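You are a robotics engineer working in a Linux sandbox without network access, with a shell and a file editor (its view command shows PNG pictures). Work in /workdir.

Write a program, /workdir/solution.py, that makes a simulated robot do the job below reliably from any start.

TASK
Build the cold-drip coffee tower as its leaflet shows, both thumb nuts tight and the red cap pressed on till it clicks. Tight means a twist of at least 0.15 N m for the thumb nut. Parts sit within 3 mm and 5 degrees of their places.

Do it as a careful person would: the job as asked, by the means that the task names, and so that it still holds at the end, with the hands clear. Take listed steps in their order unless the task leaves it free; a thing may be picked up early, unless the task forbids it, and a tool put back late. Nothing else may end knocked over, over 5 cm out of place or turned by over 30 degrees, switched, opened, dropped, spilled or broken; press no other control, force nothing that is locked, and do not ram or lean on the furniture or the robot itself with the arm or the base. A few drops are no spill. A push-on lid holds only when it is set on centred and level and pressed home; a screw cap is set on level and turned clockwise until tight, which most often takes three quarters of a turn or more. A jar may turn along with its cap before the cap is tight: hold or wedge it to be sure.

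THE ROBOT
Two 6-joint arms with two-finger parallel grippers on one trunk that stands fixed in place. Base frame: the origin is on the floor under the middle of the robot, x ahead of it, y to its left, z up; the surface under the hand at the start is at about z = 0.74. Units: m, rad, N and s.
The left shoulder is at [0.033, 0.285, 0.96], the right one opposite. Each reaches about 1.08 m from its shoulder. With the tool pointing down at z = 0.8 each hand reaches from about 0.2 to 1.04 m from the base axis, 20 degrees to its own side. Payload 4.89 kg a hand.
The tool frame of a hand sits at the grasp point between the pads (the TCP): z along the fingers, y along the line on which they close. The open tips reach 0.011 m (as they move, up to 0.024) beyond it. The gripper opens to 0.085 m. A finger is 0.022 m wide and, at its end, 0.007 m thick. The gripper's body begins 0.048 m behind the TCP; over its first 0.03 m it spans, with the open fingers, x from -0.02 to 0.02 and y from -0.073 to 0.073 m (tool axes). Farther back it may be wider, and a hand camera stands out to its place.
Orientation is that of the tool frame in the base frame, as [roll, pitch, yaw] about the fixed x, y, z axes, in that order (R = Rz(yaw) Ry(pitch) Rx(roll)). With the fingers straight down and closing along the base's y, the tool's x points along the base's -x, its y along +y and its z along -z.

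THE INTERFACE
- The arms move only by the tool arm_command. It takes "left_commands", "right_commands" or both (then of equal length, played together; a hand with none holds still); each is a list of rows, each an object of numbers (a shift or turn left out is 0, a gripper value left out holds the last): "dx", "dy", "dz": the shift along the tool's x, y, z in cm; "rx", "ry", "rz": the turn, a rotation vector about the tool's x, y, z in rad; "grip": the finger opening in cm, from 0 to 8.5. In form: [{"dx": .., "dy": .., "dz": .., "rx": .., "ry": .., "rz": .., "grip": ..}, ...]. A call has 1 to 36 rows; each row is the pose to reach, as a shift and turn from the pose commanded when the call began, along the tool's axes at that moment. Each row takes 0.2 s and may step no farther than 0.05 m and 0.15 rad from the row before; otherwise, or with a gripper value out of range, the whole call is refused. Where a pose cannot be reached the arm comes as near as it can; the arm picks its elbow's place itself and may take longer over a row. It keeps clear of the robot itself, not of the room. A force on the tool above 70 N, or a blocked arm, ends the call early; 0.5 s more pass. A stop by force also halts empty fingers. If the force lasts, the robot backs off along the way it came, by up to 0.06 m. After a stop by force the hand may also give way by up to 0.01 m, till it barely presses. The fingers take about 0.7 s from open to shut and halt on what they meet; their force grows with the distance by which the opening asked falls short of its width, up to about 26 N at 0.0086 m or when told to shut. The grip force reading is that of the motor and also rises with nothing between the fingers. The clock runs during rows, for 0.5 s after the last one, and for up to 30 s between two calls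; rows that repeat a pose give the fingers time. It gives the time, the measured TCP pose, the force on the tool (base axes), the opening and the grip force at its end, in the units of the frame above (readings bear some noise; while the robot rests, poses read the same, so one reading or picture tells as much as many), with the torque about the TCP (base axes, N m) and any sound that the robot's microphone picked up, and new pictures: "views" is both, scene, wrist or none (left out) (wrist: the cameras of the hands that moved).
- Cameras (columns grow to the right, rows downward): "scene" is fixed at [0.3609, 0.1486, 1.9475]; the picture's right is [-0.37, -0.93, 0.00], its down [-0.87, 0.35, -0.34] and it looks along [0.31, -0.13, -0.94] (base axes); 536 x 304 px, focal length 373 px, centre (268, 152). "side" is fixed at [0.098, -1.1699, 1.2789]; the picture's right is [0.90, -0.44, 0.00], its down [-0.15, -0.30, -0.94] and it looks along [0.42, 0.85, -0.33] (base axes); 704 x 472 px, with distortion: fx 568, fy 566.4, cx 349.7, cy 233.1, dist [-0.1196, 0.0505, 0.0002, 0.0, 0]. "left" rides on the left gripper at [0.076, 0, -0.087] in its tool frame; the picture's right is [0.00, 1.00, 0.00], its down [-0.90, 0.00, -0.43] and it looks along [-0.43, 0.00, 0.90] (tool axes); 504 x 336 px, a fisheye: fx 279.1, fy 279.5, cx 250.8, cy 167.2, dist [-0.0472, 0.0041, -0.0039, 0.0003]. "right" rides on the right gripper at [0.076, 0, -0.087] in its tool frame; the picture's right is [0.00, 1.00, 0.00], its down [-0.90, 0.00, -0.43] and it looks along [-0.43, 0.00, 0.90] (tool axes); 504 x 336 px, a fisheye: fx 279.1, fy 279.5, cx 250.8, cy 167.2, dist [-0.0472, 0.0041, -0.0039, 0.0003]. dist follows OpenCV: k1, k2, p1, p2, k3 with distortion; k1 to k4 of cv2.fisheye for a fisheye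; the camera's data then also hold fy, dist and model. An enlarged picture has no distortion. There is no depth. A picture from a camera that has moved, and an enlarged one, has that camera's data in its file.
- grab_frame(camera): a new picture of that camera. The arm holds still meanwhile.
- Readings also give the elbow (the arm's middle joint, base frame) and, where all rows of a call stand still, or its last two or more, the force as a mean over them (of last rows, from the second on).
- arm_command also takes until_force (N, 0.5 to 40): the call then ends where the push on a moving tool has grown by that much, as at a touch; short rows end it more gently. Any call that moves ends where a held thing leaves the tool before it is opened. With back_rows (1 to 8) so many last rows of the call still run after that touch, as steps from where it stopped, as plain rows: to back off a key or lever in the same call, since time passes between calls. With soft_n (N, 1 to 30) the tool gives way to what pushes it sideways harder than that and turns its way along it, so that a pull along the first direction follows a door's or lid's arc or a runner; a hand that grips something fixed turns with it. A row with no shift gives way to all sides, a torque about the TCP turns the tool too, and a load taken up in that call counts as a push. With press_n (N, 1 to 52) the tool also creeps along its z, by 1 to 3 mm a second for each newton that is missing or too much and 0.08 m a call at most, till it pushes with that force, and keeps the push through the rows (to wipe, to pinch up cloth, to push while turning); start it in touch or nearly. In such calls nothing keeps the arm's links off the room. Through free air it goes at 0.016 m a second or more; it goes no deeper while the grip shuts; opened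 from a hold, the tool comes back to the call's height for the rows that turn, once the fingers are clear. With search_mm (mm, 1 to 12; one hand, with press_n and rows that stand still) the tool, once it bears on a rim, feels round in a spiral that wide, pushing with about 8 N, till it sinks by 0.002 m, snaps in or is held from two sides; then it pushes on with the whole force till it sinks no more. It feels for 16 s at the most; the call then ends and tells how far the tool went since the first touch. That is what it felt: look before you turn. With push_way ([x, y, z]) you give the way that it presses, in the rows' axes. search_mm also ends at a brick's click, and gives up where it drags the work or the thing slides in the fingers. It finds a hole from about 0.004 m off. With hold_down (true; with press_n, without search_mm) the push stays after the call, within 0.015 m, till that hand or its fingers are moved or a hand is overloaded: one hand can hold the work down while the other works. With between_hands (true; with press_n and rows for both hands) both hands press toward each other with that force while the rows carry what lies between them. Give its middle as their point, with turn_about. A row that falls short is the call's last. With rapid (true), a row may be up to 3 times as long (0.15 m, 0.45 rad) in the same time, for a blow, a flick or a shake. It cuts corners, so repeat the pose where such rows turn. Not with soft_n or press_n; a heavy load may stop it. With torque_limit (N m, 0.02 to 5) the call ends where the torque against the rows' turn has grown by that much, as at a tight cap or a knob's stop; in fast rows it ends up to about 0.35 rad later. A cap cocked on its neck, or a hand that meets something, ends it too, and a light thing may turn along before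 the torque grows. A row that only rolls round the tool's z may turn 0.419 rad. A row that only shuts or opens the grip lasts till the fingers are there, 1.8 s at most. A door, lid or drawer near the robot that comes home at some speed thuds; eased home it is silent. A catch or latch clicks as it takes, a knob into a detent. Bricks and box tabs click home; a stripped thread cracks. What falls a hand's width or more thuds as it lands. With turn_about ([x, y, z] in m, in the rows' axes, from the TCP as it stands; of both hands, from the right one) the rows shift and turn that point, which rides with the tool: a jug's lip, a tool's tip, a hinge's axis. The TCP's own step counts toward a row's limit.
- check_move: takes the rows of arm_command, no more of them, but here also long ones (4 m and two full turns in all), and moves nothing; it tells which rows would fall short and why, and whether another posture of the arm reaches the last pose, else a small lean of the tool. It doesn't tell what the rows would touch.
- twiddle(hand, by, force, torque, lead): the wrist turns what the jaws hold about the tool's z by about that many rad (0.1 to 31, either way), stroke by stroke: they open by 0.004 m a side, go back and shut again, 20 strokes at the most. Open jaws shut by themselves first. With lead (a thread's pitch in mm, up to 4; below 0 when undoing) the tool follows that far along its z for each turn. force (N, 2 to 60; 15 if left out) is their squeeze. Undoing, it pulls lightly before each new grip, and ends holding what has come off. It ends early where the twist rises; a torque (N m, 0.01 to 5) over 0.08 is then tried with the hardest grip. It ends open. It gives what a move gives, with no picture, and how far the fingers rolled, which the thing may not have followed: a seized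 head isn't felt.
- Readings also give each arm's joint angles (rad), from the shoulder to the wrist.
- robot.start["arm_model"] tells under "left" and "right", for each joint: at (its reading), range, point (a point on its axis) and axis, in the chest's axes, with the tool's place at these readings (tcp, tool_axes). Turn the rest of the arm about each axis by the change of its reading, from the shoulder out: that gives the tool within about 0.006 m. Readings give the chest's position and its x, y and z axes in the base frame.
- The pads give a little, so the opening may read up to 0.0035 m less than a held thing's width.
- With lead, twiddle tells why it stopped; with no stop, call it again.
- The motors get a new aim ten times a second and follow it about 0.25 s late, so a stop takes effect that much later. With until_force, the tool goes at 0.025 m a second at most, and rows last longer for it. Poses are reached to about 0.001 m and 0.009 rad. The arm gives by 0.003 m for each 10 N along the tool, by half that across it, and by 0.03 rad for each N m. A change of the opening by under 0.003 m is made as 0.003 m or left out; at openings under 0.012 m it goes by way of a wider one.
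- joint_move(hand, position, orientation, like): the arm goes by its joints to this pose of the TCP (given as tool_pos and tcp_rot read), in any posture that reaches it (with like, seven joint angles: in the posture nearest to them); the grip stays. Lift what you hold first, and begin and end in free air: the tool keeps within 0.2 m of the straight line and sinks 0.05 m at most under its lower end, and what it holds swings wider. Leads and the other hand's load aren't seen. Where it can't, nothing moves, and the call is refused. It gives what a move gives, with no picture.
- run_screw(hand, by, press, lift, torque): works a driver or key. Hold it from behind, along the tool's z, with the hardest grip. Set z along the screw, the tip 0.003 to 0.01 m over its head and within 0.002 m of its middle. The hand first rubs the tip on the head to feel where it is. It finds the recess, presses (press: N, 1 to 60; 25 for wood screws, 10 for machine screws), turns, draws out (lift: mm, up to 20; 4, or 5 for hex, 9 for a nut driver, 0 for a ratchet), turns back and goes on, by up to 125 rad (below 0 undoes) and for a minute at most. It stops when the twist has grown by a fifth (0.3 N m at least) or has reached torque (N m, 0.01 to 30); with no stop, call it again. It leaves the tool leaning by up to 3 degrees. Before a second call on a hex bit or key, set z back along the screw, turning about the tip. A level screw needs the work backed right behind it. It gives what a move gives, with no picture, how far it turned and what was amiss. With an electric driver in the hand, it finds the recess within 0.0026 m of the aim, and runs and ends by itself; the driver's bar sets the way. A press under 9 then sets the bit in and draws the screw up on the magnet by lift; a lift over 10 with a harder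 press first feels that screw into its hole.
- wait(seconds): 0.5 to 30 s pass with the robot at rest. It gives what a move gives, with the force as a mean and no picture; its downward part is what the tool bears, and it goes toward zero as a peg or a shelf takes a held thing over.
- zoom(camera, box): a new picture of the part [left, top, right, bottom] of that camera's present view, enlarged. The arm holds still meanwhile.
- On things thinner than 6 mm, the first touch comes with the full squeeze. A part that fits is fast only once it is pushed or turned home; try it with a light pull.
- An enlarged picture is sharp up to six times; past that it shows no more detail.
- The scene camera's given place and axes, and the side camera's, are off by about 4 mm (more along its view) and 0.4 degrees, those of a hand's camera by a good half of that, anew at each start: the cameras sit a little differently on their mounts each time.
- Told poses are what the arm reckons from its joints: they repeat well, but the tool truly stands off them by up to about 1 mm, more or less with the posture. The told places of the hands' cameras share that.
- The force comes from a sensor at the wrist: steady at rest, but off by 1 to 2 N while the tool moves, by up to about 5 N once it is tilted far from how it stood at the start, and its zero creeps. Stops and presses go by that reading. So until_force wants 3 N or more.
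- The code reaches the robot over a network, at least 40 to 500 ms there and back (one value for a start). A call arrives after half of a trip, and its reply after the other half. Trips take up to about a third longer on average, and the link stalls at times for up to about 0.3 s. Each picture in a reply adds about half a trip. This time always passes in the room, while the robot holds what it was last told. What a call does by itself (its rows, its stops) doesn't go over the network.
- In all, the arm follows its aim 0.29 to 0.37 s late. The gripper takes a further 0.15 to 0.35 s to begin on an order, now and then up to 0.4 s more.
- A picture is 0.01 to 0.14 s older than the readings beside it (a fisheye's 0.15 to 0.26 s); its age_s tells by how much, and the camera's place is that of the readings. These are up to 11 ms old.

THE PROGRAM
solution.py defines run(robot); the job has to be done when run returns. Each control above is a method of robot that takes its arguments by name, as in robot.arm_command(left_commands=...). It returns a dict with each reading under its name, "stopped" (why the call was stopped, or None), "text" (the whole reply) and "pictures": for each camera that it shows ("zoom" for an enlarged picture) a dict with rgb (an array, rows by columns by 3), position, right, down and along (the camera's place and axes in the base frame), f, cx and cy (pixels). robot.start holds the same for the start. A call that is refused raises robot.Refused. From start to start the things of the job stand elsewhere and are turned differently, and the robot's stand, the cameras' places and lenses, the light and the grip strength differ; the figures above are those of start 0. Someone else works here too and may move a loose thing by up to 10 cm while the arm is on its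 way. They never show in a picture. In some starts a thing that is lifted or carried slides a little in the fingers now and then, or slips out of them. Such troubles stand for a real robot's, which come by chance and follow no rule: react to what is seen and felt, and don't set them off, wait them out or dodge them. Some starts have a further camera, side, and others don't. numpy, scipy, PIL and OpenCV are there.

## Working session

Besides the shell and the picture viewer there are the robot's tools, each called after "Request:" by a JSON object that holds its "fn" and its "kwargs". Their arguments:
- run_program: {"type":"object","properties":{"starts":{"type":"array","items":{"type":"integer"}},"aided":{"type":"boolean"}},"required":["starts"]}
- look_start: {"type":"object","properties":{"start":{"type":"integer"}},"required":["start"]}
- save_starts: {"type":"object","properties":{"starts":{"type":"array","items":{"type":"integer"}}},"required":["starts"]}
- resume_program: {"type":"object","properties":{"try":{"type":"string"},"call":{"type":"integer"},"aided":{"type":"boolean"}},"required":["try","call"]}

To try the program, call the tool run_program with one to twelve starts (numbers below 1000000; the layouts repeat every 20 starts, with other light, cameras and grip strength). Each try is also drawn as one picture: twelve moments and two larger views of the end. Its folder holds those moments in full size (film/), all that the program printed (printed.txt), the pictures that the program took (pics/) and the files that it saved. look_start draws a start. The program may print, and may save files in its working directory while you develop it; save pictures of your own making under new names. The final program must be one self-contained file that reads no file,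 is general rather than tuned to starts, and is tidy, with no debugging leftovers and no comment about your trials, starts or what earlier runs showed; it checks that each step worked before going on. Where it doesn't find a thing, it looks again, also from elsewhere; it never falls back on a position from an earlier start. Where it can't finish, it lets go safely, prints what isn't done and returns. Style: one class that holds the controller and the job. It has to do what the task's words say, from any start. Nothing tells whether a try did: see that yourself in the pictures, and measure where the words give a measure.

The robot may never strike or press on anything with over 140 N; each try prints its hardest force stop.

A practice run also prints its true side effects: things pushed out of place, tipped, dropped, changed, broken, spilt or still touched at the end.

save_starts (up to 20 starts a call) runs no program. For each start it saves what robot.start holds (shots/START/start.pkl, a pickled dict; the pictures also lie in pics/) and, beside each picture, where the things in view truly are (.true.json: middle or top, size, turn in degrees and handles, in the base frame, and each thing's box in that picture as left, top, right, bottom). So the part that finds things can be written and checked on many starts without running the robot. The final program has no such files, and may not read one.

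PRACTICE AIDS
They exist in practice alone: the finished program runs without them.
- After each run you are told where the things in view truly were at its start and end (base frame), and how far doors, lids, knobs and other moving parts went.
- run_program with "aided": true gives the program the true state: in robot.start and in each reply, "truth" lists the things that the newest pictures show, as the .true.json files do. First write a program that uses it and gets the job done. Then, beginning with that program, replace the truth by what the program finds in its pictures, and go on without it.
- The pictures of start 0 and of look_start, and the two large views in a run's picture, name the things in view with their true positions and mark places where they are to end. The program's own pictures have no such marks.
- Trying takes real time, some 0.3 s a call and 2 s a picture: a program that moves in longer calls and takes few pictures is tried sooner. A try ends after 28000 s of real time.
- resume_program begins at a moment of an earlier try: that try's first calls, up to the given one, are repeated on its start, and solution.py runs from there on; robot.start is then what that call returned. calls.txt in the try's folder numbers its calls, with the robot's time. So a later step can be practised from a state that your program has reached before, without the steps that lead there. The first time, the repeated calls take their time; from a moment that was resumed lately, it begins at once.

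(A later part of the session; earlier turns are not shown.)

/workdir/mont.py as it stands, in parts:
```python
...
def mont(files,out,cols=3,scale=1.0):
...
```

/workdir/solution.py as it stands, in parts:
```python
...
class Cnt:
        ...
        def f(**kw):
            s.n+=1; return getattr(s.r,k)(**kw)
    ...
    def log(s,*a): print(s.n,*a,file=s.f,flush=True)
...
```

View /workdir/pics/m.png

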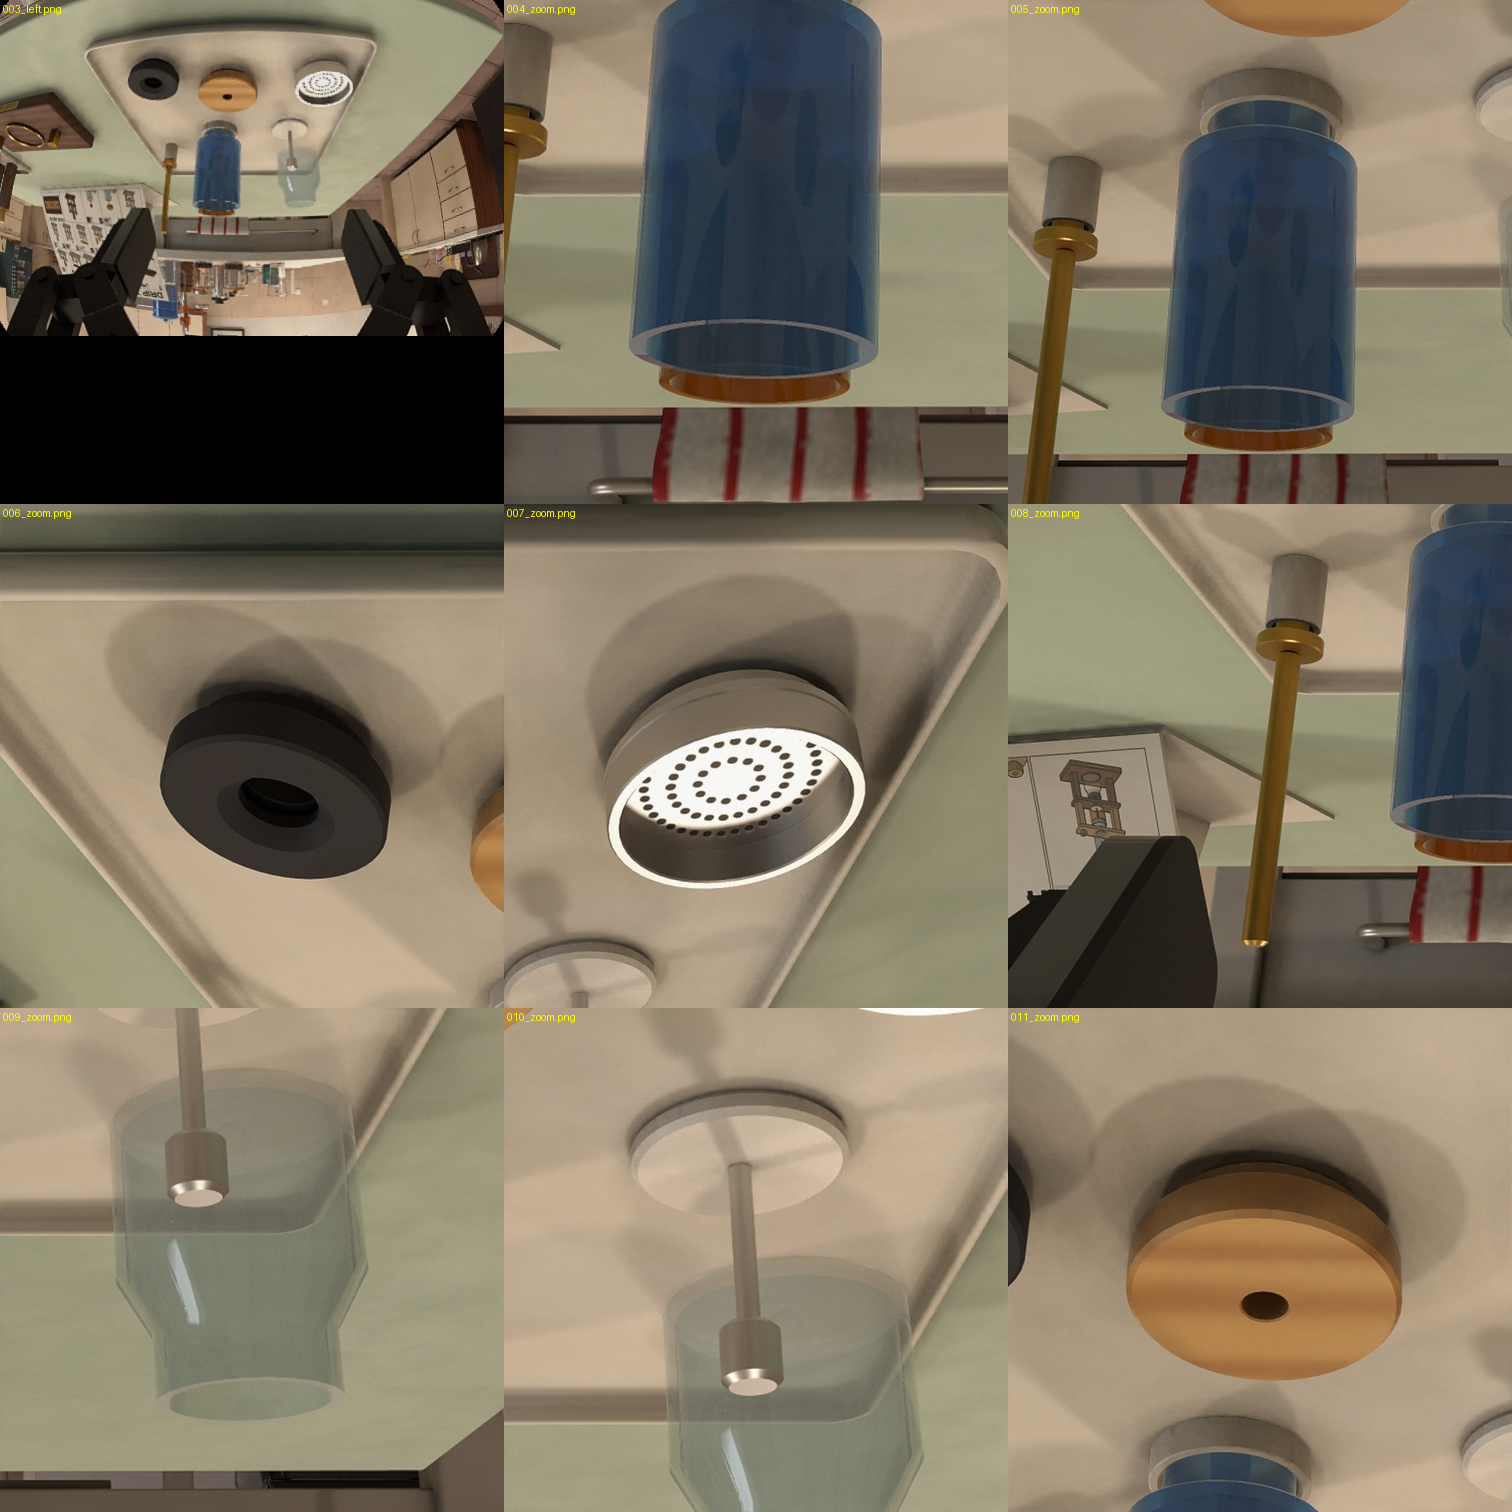

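View /workdir/pics/m2.png

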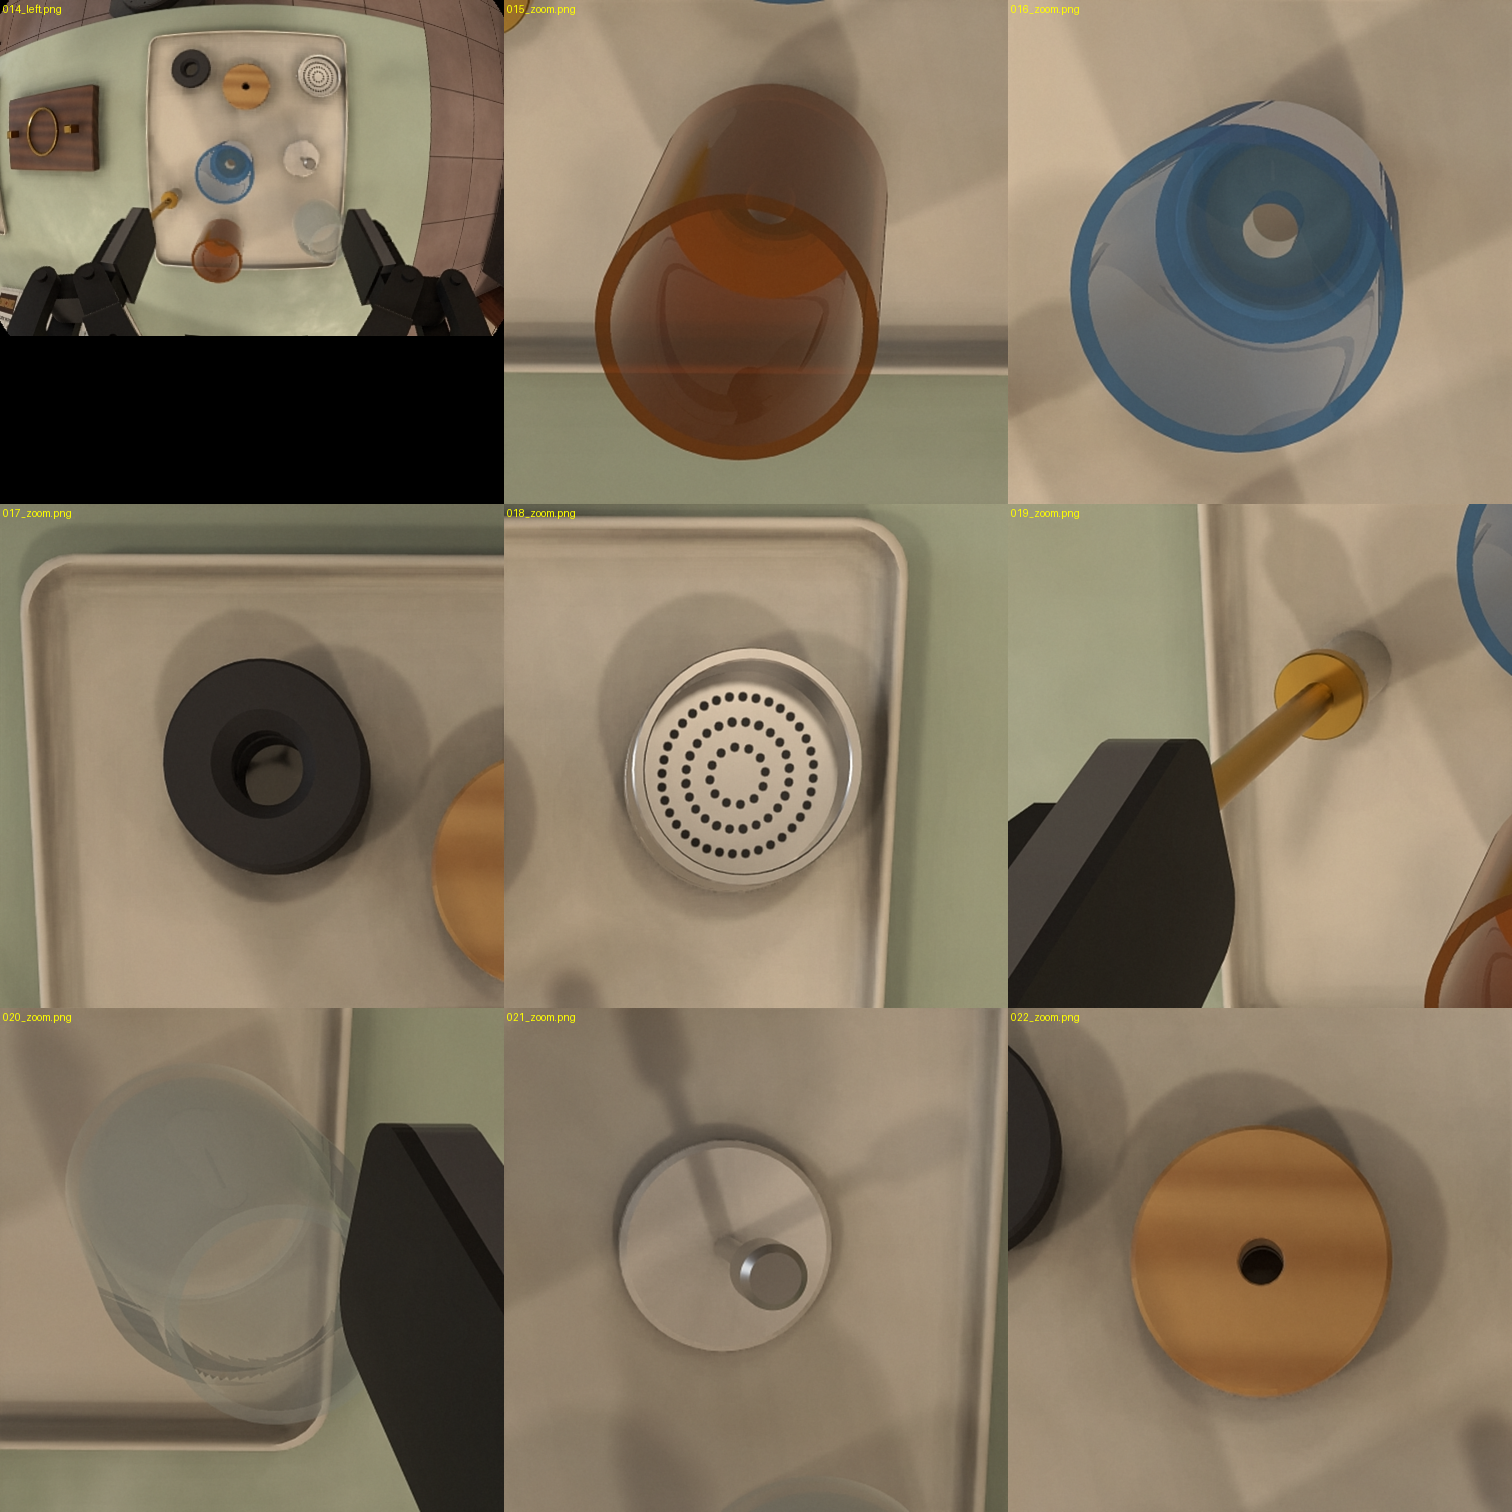

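View /workdir/pics/m3.png

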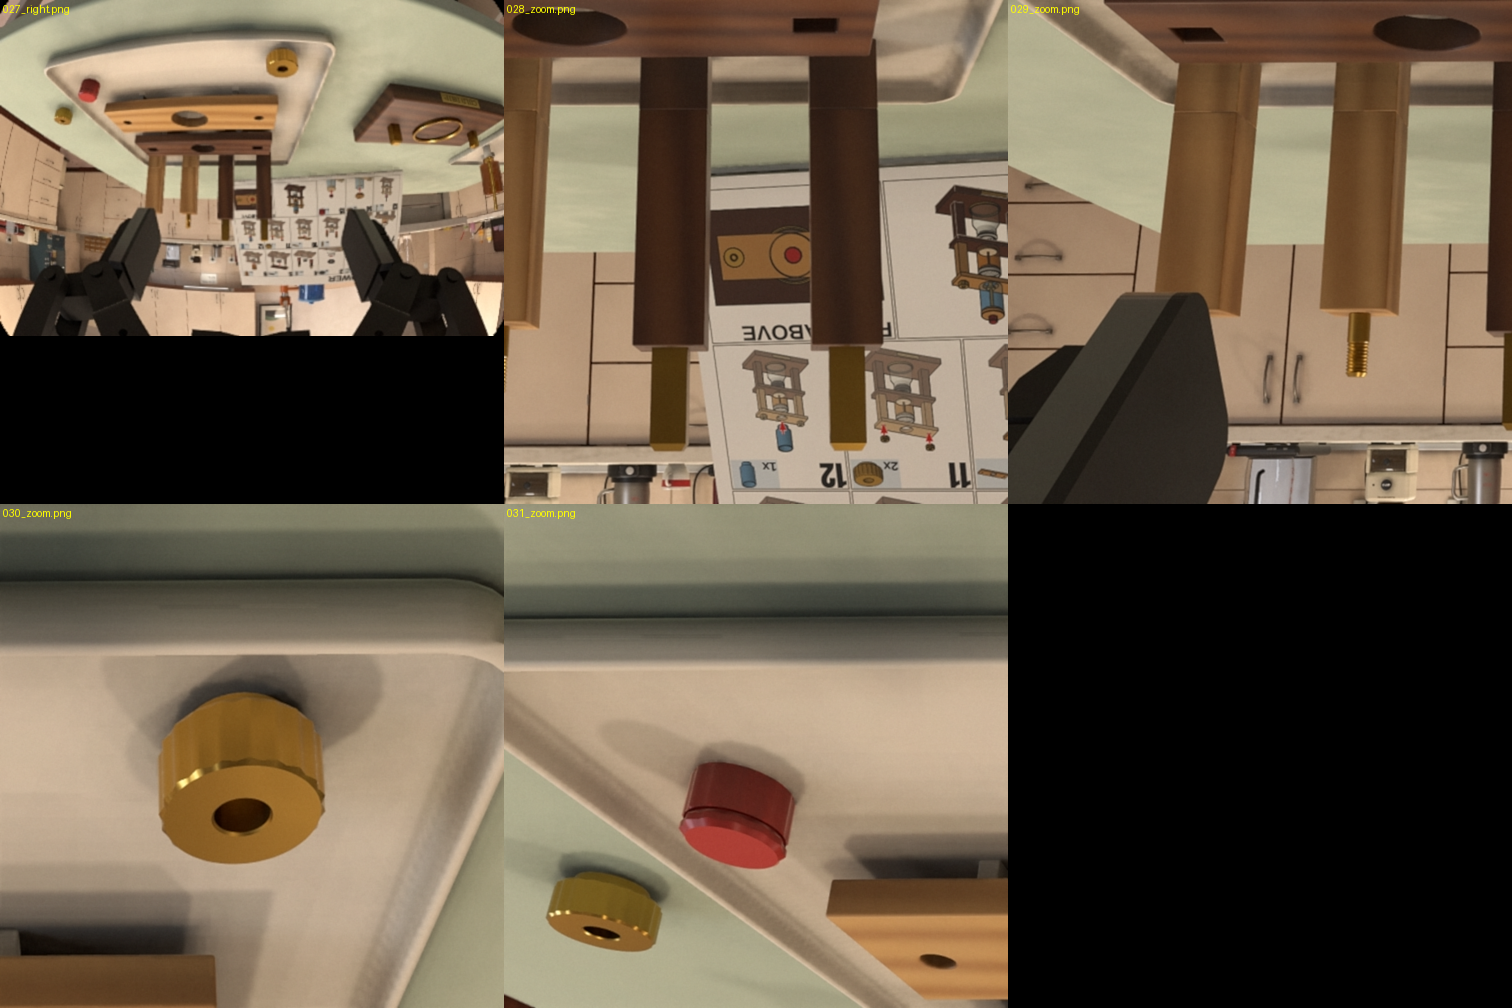

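```bash
cd /workdir; ls runs/008_start0/pics/*zoom.png | sed 's/.*\///' | tr '\n' ' '; grep SHOT runs/008_start0/log.txt | cut -d' ' -f1 | tr '\n' ' '
cat > shots.py <<'E'
import glob
def shots(run):
    fs=sorted(glob.glob(f'{run}/pics/*_zoom.png'),key=lambda f:int(f.split('/')[-1].split('_')[0]))
    ks=[tuple(l.split()[2:]) for l in open(f'{run}/log.txt') if len(l.split())>1 and l.split()[1]=='SHOT']
    return dict(zip(ks,fs))
E
python3 - <<'E'
from shots import *; from mont import mont
S={**shots('runs/008_start2'),**shots('runs/008_start0')}
ks=['collar','spreader','lid','blue','amber','carafe','valve','filter','lower','upper','nut','dark']
mont([S[k,'side' if k!='lid' else 'above'] for k in ks],'pics/m.png',4,0.9)
mont([S[k,'under'] for k in ks if k!='lid'],'pics/m2.png',4,0.75)
mont([S[k,'own'] for k in ks if k!='lid'],'pics/m3.png',4,0.75)
E
```

```text
006_zoom.png 008_zoom.png 020_zoom.png 021_zoom.png 023_zoom.png 033_zoom.png 036_zoom.png 047_zoom.png 048_zoom.png 050_zoom.png 061_zoom.png 063_zoom.png 074_zoom.png 075_zoom.png 078_zoom.png 088_zoom.png 090_zoom.png 102_zoom.png 103_zoom.png 105_zoom.png 5 7 16 17 19 27 29 38 39 41 49 51 60 61 63 71 73 82 83 85 
```

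View /workdir/pics/m.png

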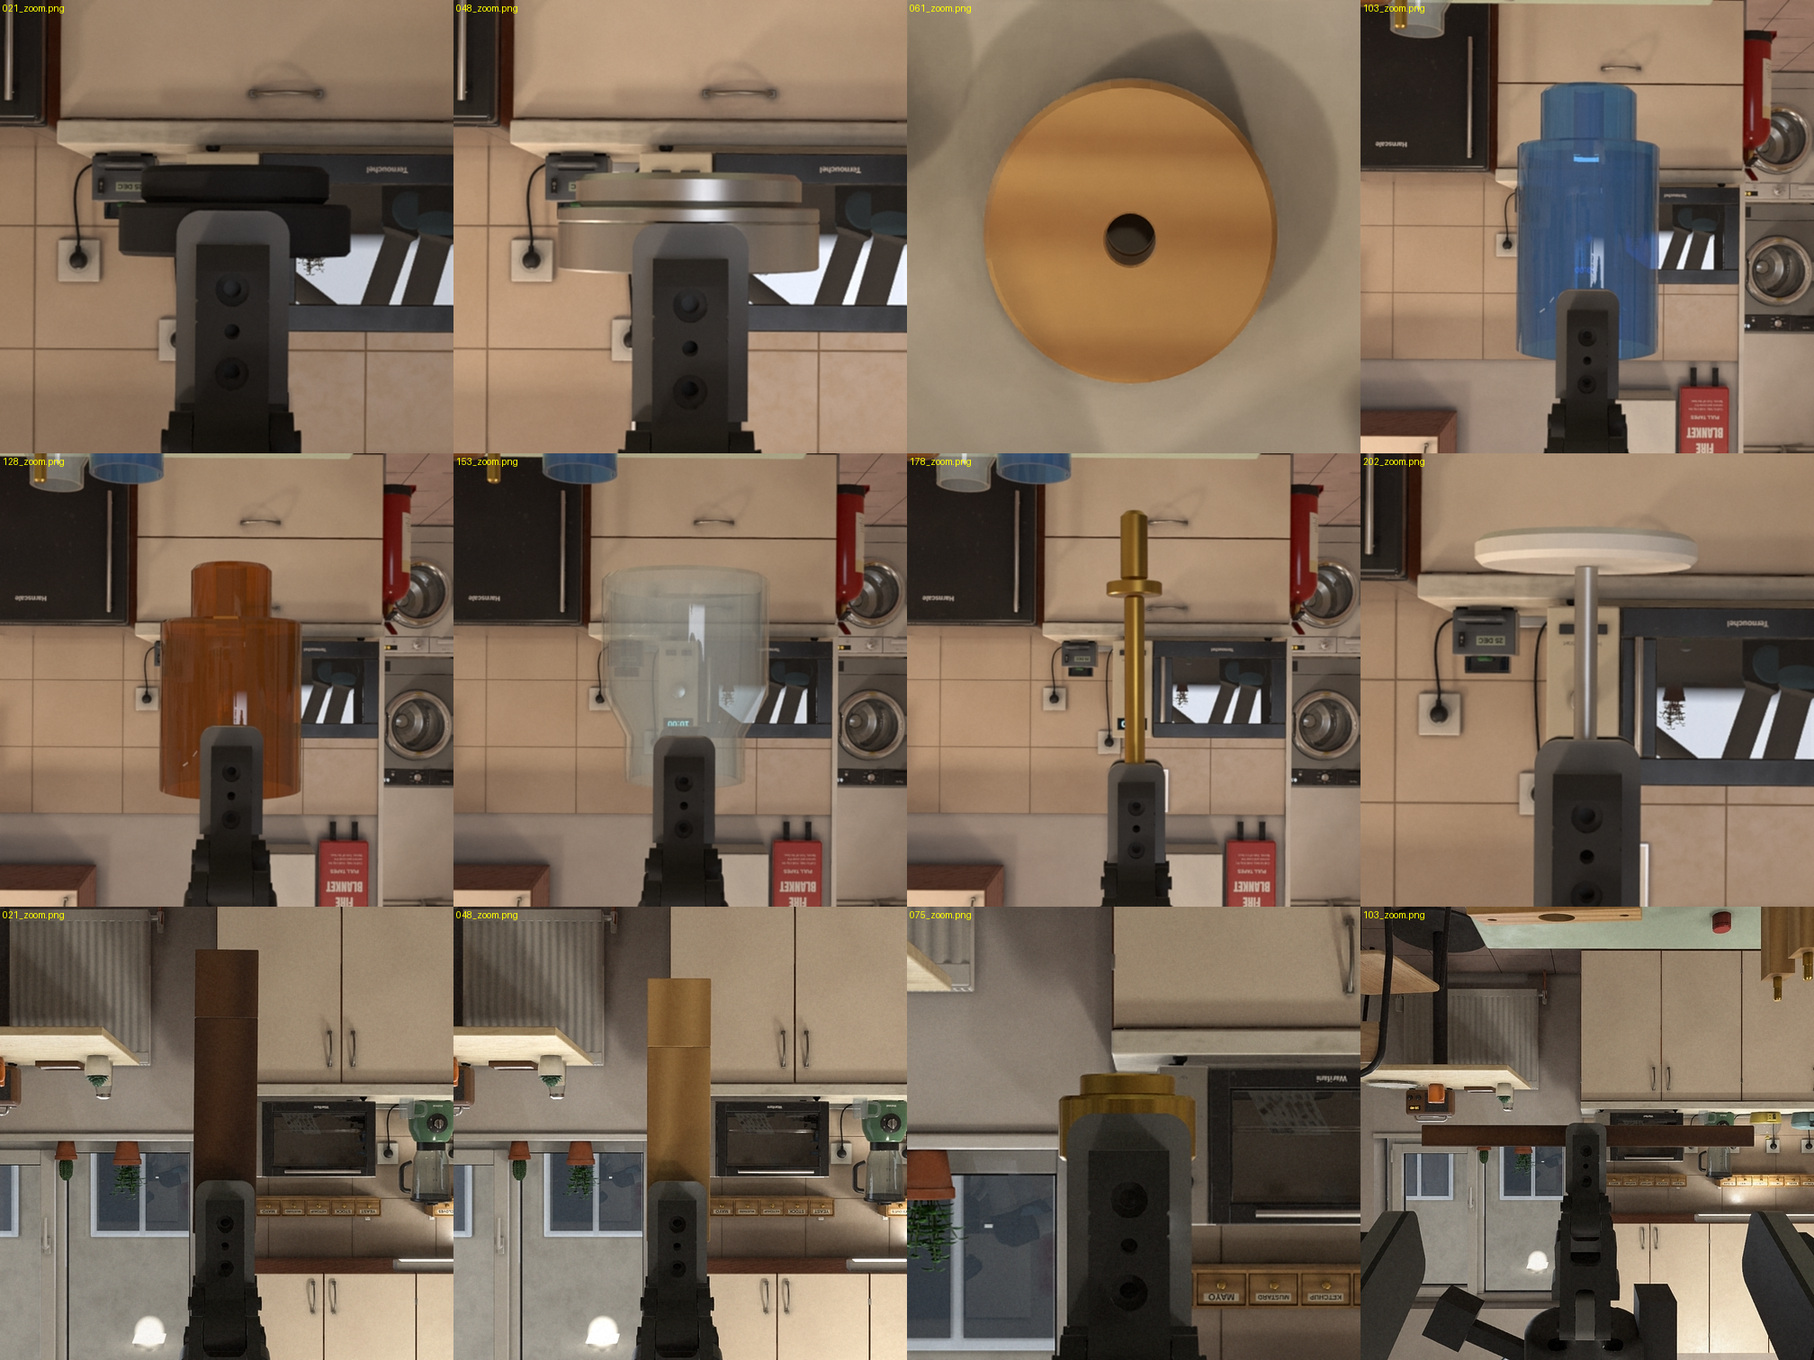

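View /workdir/pics/m2.png

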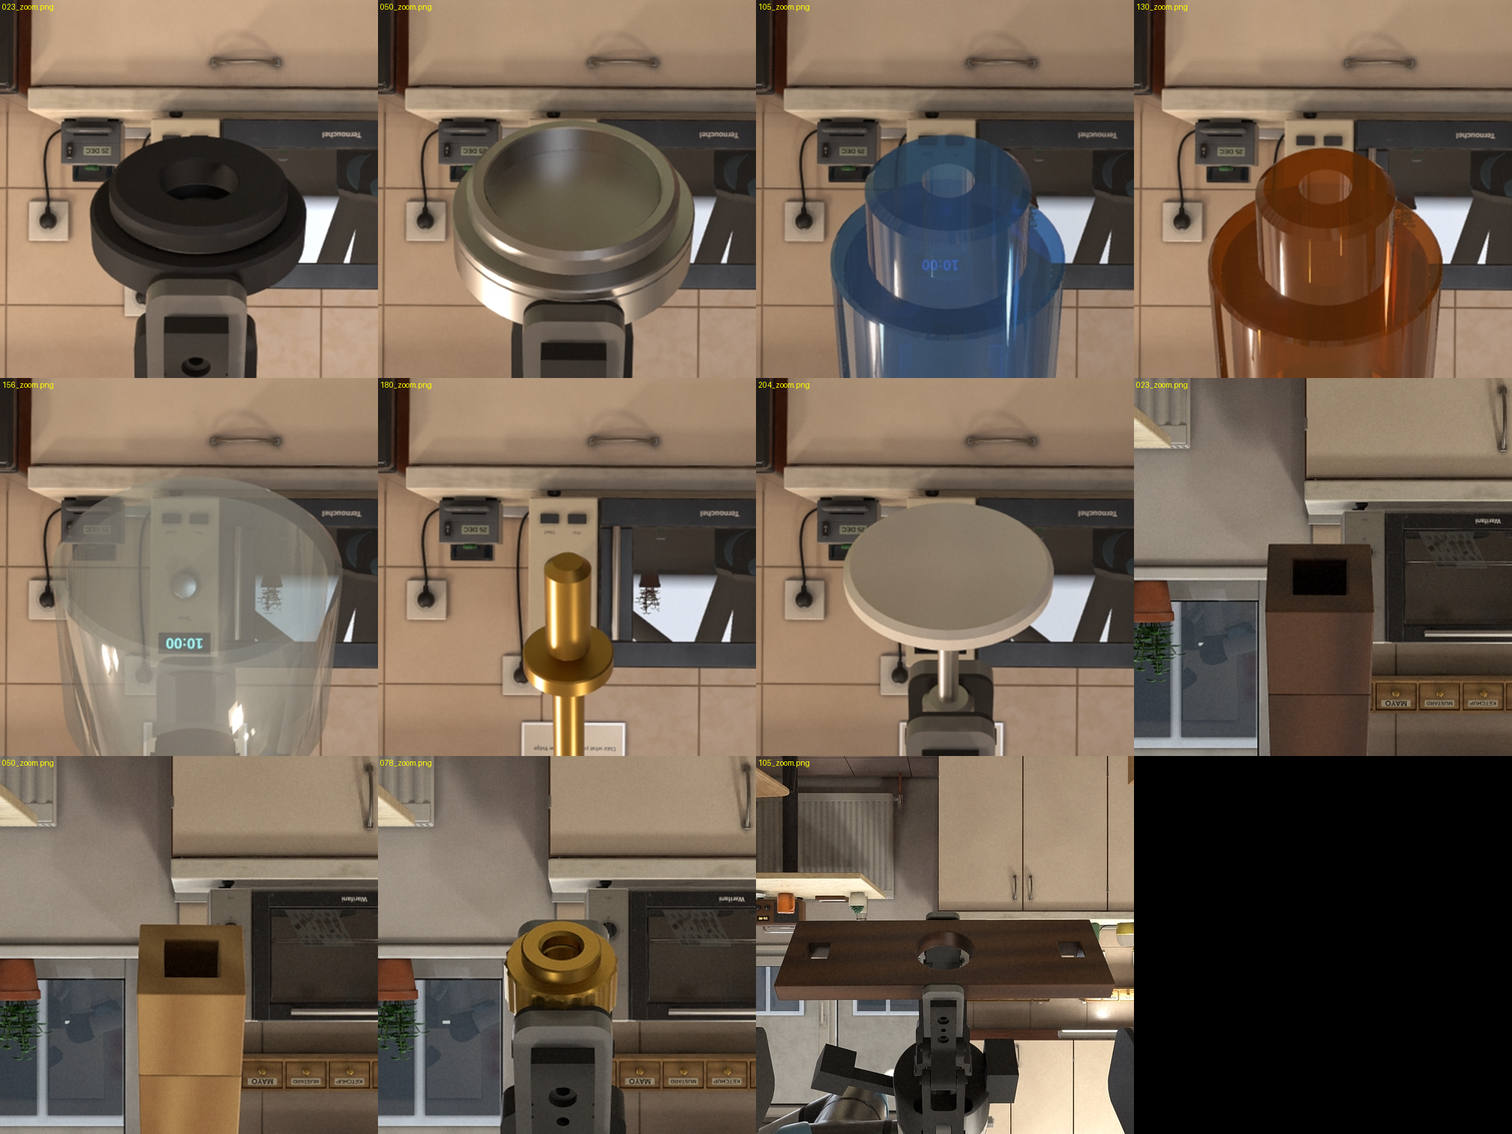

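View /workdir/pics/m3.png

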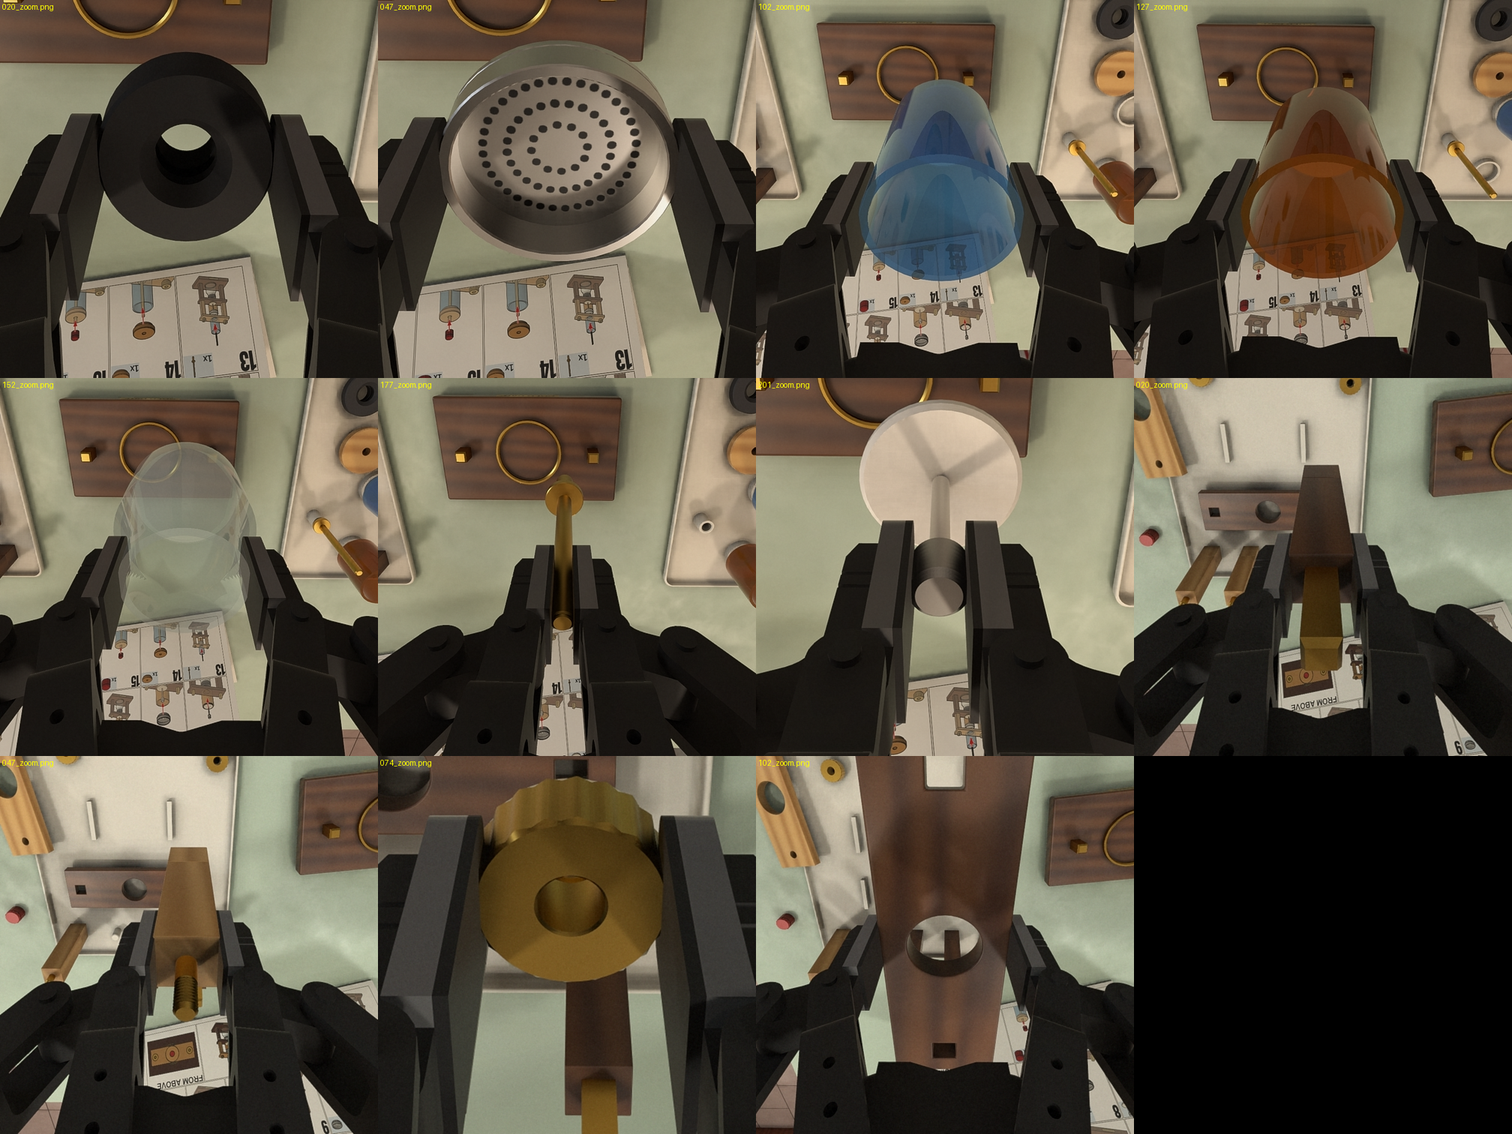

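```bash
cd /workdir
cat > vis.py <<'E'
import numpy as np, cv2, json
from types import SimpleNamespace as NS
from scipy.spatial.transform import Rotation as Rot
from PIL import Image
MM=1e-3
MOUNT_P=np.array([0.0755,0,-0.0877]); _a=np.arcsin(0.4305)
MOUNT_R=np.array([[0,1,0],[-np.cos(_a),0,-np.sin(_a)],[-np.sin(_a),0,np.cos(_a)]]).T
def rotv(v): return Rot.from_rotvec(v).as_matrix()
def load(f):
    c=json.load(open(f[:-4]+'.json')); c['rgb']=np.array(Image.open(f).convert('RGB')); return c
def view(pic,cal=np.zeros(6)):
    R=Rot.from_matrix(np.array([pic['right'],pic['down'],pic['along']]).T).as_matrix(); C=np.array(pic['position'],float)
    v=NS(rgb=pic['rgb'],f=pic['f'],fy=pic.get('fy',pic['f']),cx=pic['cx'],cy=pic['cy'],dist=pic.get('dist') if pic.get('model')=='fisheye' else None,C0=C,R0=R)
    v.tR=R@MOUNT_R.T; v.tp=C-v.tR@MOUNT_P
    v.img=cv2.GaussianBlur(np.log(pic['rgb'].astype(np.float32)+25),(0,0),0.9)
    setcal(v,cal); return v
def setcal(v,cal): v.C=v.C0+v.R0@cal[:3]; v.R=v.R0@rotv(cal[3:])
def project(v,X):
    q=(X-v.C)@v.R; z=np.maximum(q[...,2:],1e-4); xy=q[...,:2]/z
    if v.dist is not None:
        r=np.linalg.norm(xy,axis=-1,keepdims=True)+1e-9; t=np.arctan(r); t2=t*t; k=v.dist
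        xy=xy*t*(1+t2*(k[0]+t2*(k[1]+t2*(k[2]+t2*k[3]))))/r
    return xy*[v.f,v.fy]+[v.cx-0.5,v.cy-0.5]
# piece: (round, x, stretch, solid, profile)
def outline(shape,eye,step=1.5):
    P=[];T=[];K=[]
    def line(a,b,k):
        a=np.array(a,float);b=np.array(b,float);L=np.linalg.norm(b-a)
        if L<2.5: return
        n=max(1,int(L/step)); s=(np.arange(n)[:,None]+.5)/n
        P.append(a+s*(b-a));T.append(np.tile((b-a)/L,(n,1)));K.extend([k]*n)
    for pi,(rnd,x,st,solid,prof) in enumerate(shape):
        for i,(r,z) in enumerate(prof):
            if rnd:
                n=max(12,int(6.28*r/step)); a=np.arange(n)*2*np.pi/n
                P.append(np.c_[x+r*np.cos(a),r*np.sin(a),np.full(n,z)]);T.append(np.c_[-np.sin(a),np.cos(a),0*a]);K.extend([(pi,i,i)]*n)
            else:
                c=[(x+sx*(r+st),sy*r,z) for sx,sy in((1,1),(-1,1),(-1,-1),(1,-1))]
                for j in range(4): line(c[j],c[j-1],(pi,i,i))
        for i,((r0,z0),(r1,z1)) in enumerate(zip(prof,prof[1:])):
            if z1<=z0: continue
            if rnd:
                d=np.hypot(eye[0]-x,eye[1]); c=(r0+(r1-r0)*(eye[2]-z0)/(z1-z0))/max(d,1e-6)
                if abs(c)<1:
                    for a in np.arctan2(eye[1],eye[0]-x)+np.arccos(c)*np.array([1,-1]):
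                        line((x+r0*np.cos(a),r0*np.sin(a),z0),(x+r1*np.cos(a),r1*np.sin(a),z1),(pi,i,i+1))
            else:
                for sx,sy in((1,1),(-1,1),(-1,-1),(1,-1)): line((x+sx*(r0+st),sy*r0,z0),(x+sx*(r1+st),sy*r1,z1),(pi,i,i+1))
    P=np.vstack(P);T=np.vstack(T);K=np.array(K)
    d=eye-P; d/=np.linalg.norm(d,axis=1)[:,None]
    Q=P[:,None]+d[:,None]*np.geomspace(0.5,160,30)[:,None]
    hid=np.zeros(len(P),bool)
    for rnd,x,st,solid,prof in shape:
        if solid:
            r,z=np.array(prof,float).T
            rad=np.hypot(Q[...,0]-x,Q[...,1]) if rnd else np.maximum(abs(Q[...,0]-x)-st,abs(Q[...,1]))
            hid|=((rad<np.interp(Q[...,2],z+1e-6*np.arange(len(z)),r)-.12)&(Q[...,2]>z[0]+.12)&(Q[...,2]<z[-1]-.12)).any(1)
    return P[~hid]*MM,T[~hid],K[~hid]
def tip(w): return 0.011-0.0431+np.sqrt(0.0572**2-(w/2-0.005)**2)
def fingers(v,X,w):
    o=(v.C-v.tp)@v.tR; q=(X-v.tp)@v.tR; e=tip(w); hid=np.zeros(len(X),bool)
    for lo,hi in(((-.0115,w/2-.0003,e-.038),(.0115,w/2+.008,e+.0005)),((-.008,w/2+.007,e-.06),(.008,w/2+.016,e-.007)),((-.015,w/2+.002,-.06),(.015,w/2+.032,e-.04)),((-.03,0,-.09),(.03,.075,-.048))):
        for s in(1,-1):
            f=np.array([1,s,1]); d=(q-o)*f+1e-12; a=(lo-o*f)/d;b=(hi-o*f)/d
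            t0=np.minimum(a,b).max(1);t1=np.maximum(a,b).min(1); hid|=(t0<t1)&(t0<1)&(t1>0)
    return hid
def samples(v,shape,p,R,w=None):
    scale=v.f/np.linalg.norm(p-v.C)*MM
    P,T,K=outline(shape,(v.C-p)@R/MM,max(0.8,7/scale))
    X=P@R.T+p; uv=project(v,X); H,W=v.img.shape[:2]
    ok=(uv>3).all(1)&(uv<[W-4,H-4]).all(1)
    if w is not None: ok&=~fingers(v,X,w)
    X=X[ok];uv=uv[ok];T=T[ok]@R.T
    D=np.stack([(project(v,X+e*1e-4)-uv)/1e-4 for e in np.eye(3)],2)
    t=np.einsum('nij,nj->ni',D,T); t/=np.linalg.norm(t,axis=1)[:,None]+1e-9
    n=np.c_[-t[:,1],t[:,0]]
    return NS(X=X,uv=uv,t=t,n=n,g=np.einsum('ni,nij->nj',n,D),K=K[ok],D=D)
def peaks(v,s,L):
    o=np.arange(-L-1.5,L+2)
    prof=0
    for k in(-3,-1,1,3):
        q=(s.uv[:,None]+s.n[:,None]*o[:,None]+s.t[:,None]*k).astype(np.float32)
        prof=prof+cv2.remap(v.img,q[...,0],q[...,1],cv2.INTER_LINEAR,borderMode=cv2.BORDER_REPLICATE)/4
    g=np.linalg.norm(np.diff(prof,axis=1),axis=2)
    a,b,c=g[:,:-2],g[:,1:-1],g[:,2:]
    floor=2.2*np.percentile(g,35)+0.001
    w=np.where((b>=a)&(b>c),np.clip(1-floor/(b+1e-9),0,1),0)
    return np.arange(-L,L+1)+np.clip(0.5*(a-c)/np.minimum(a-2*b+c,-1e-9),-.5,.5),w
def draw(v,shape,p,R,w=None,k=2):
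    s=samples(v,shape,p,R,w); im=cv2.resize(v.rgb,None,fx=k,fy=k,interpolation=cv2.INTER_CUBIC)
    for u in s.uv: cv2.circle(im,tuple(int(x) for x in ((u+.5)*k-.5)*16),int(16*1.0),(0,255,0),-1,cv2.LINE_AA,4)
    return im
E
cat > shapes.py <<'E'
SH={
'collar':[(1,0,0,1,[(19,0),(20.3,1.3),(20.3,8),(25,8),(25,19)]),(1,0,0,0,[(13,19)])],
'spreader':[(1,0,0,1,[(23,0),(24.3,1.3),(24.3,7),(28,7),(28,20)]),(1,0,0,0,[(25,20)])],
'lid':[(1,0,0,1,[(23,0),(24.3,1.3),(24.3,7),(29,7),(29,17),(28,18)]),(1,0,0,0,[(5,18)])],
'blue':[(1,0,0,1,[(17.5,0),(19,1.5),(19,22),(28,22),(28,102)]),(1,0,0,0,[(25,102)])],
'amber':[(1,0,0,1,[(14.5,0),(16,1.5),(16,20),(28,20),(28,88)]),(1,0,0,0,[(25,88)])],
'carafe':[(1,0,0,0,[(33,0),(33,50),(24,66),(24,80)]),(1,0,0,0,[(21,80)])],
'valve':[(1,0,0,1,[(3.5,0),(5.5,2),(5.5,26),(11,27),(11,32),(4,32),(4,129),(3,130)])],
'filter':[(1,0,0,1,[(22.5,0),(24,1.5),(24,5),(23,6),(2.5,6),(2.5,44),(6.5,44),(6.5,57),(5,58)])],
'lower':[(0,0,0,1,[(12,0),(12,108),(6,108),(6,141),(5,142)])],
'upper':[(0,0,0,1,[(12,0),(12,102)]),(1,0,0,1,[(4,102),(4,122),(3,123)])],
'nut':[(1,0,0,1,[(9,0),(9,4),(12.7,4),(12.7,15),(12,16)]),(1,0,0,0,[(4.8,16)])],
'dark':[(0,0,63,1,[(29,0),(29,12)]),(1,0,0,0,[(17,12)]),(0,70,0,0,[(6.7,12)]),(0,-70,0,0,[(6.7,12)])],
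'pale':[(0,0,63,1,[(29,0),(29,12)]),(1,0,0,0,[(20,12)]),(1,70,0,0,[(5,12)]),(1,-70,0,0,[(5,12)])],
'cap':[(1,0,0,1,[(10,0),(10,14),(9,16)])],
'base':[(0,0,43,1,[(62,0),(62,22)]),(1,0,0,0,[(38,25)]),(1,0,0,0,[(34,25)]),(0,70,0,1,[(6,22),(6,45),(5,46)]),(0,-70,0,1,[(6,22),(6,45),(5,46)])],
}
E
cat > prof.py <<'E'
# side views: rectify onto the plane through the part's axis, with mm grid
import sys
from vis import *; from shots import shots
S={**shots('runs/008_start2'),**shots('runs/008_start0')}
def rect(k,sg,half,z0,z1,ppm):
    v=view(load(S[k,'side']))
    xs=np.arange(-half,half,1/ppm); zs=np.arange(z1,z0,-1/ppm)
    X=np.stack(np.broadcast_arrays(0.6+xs[None]*MM,sg*0.14,1+zs[:,None]*MM),-1)
    uv=project(v,X).astype(np.float32); im=cv2.remap(v.rgb,uv[...,0],uv[...,1],cv2.INTER_CUBIC)
    im=(255*(im/255.)**0.7).astype(np.uint8)
    for z in range(z0,z1,2): y=int((z1-z)*ppm); cv2.line(im,(0,y),(14 if z%10==0 else 6,y),(255,255,0),1)
    return im
E
python3 - <<'E'
from vis import *; from shots import shots; from shapes import SH
S={**shots('runs/008_start2'),**shots('runs/008_start0')}
import pickle
print({k:load(f)['f'] for k,f in S.items() if k[1]=='side'})
E
```

```text
{('collar', 'side'): 1444.2, ('spreader', 'side'): 1444.2, ('lid', 'side'): 1444.2, ('blue', 'side'): 785.2, ('amber', 'side'): 785.2, ('carafe', 'side'): 785.2, ('valve', 'side'): 785.2, ('filter', 'side'): 1444.2, ('lower', 'side'): 785.2, ('upper', 'side'): 785.8, ('nut', 'side'): 1644.0, ('dark', 'side'): 505.7}
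```

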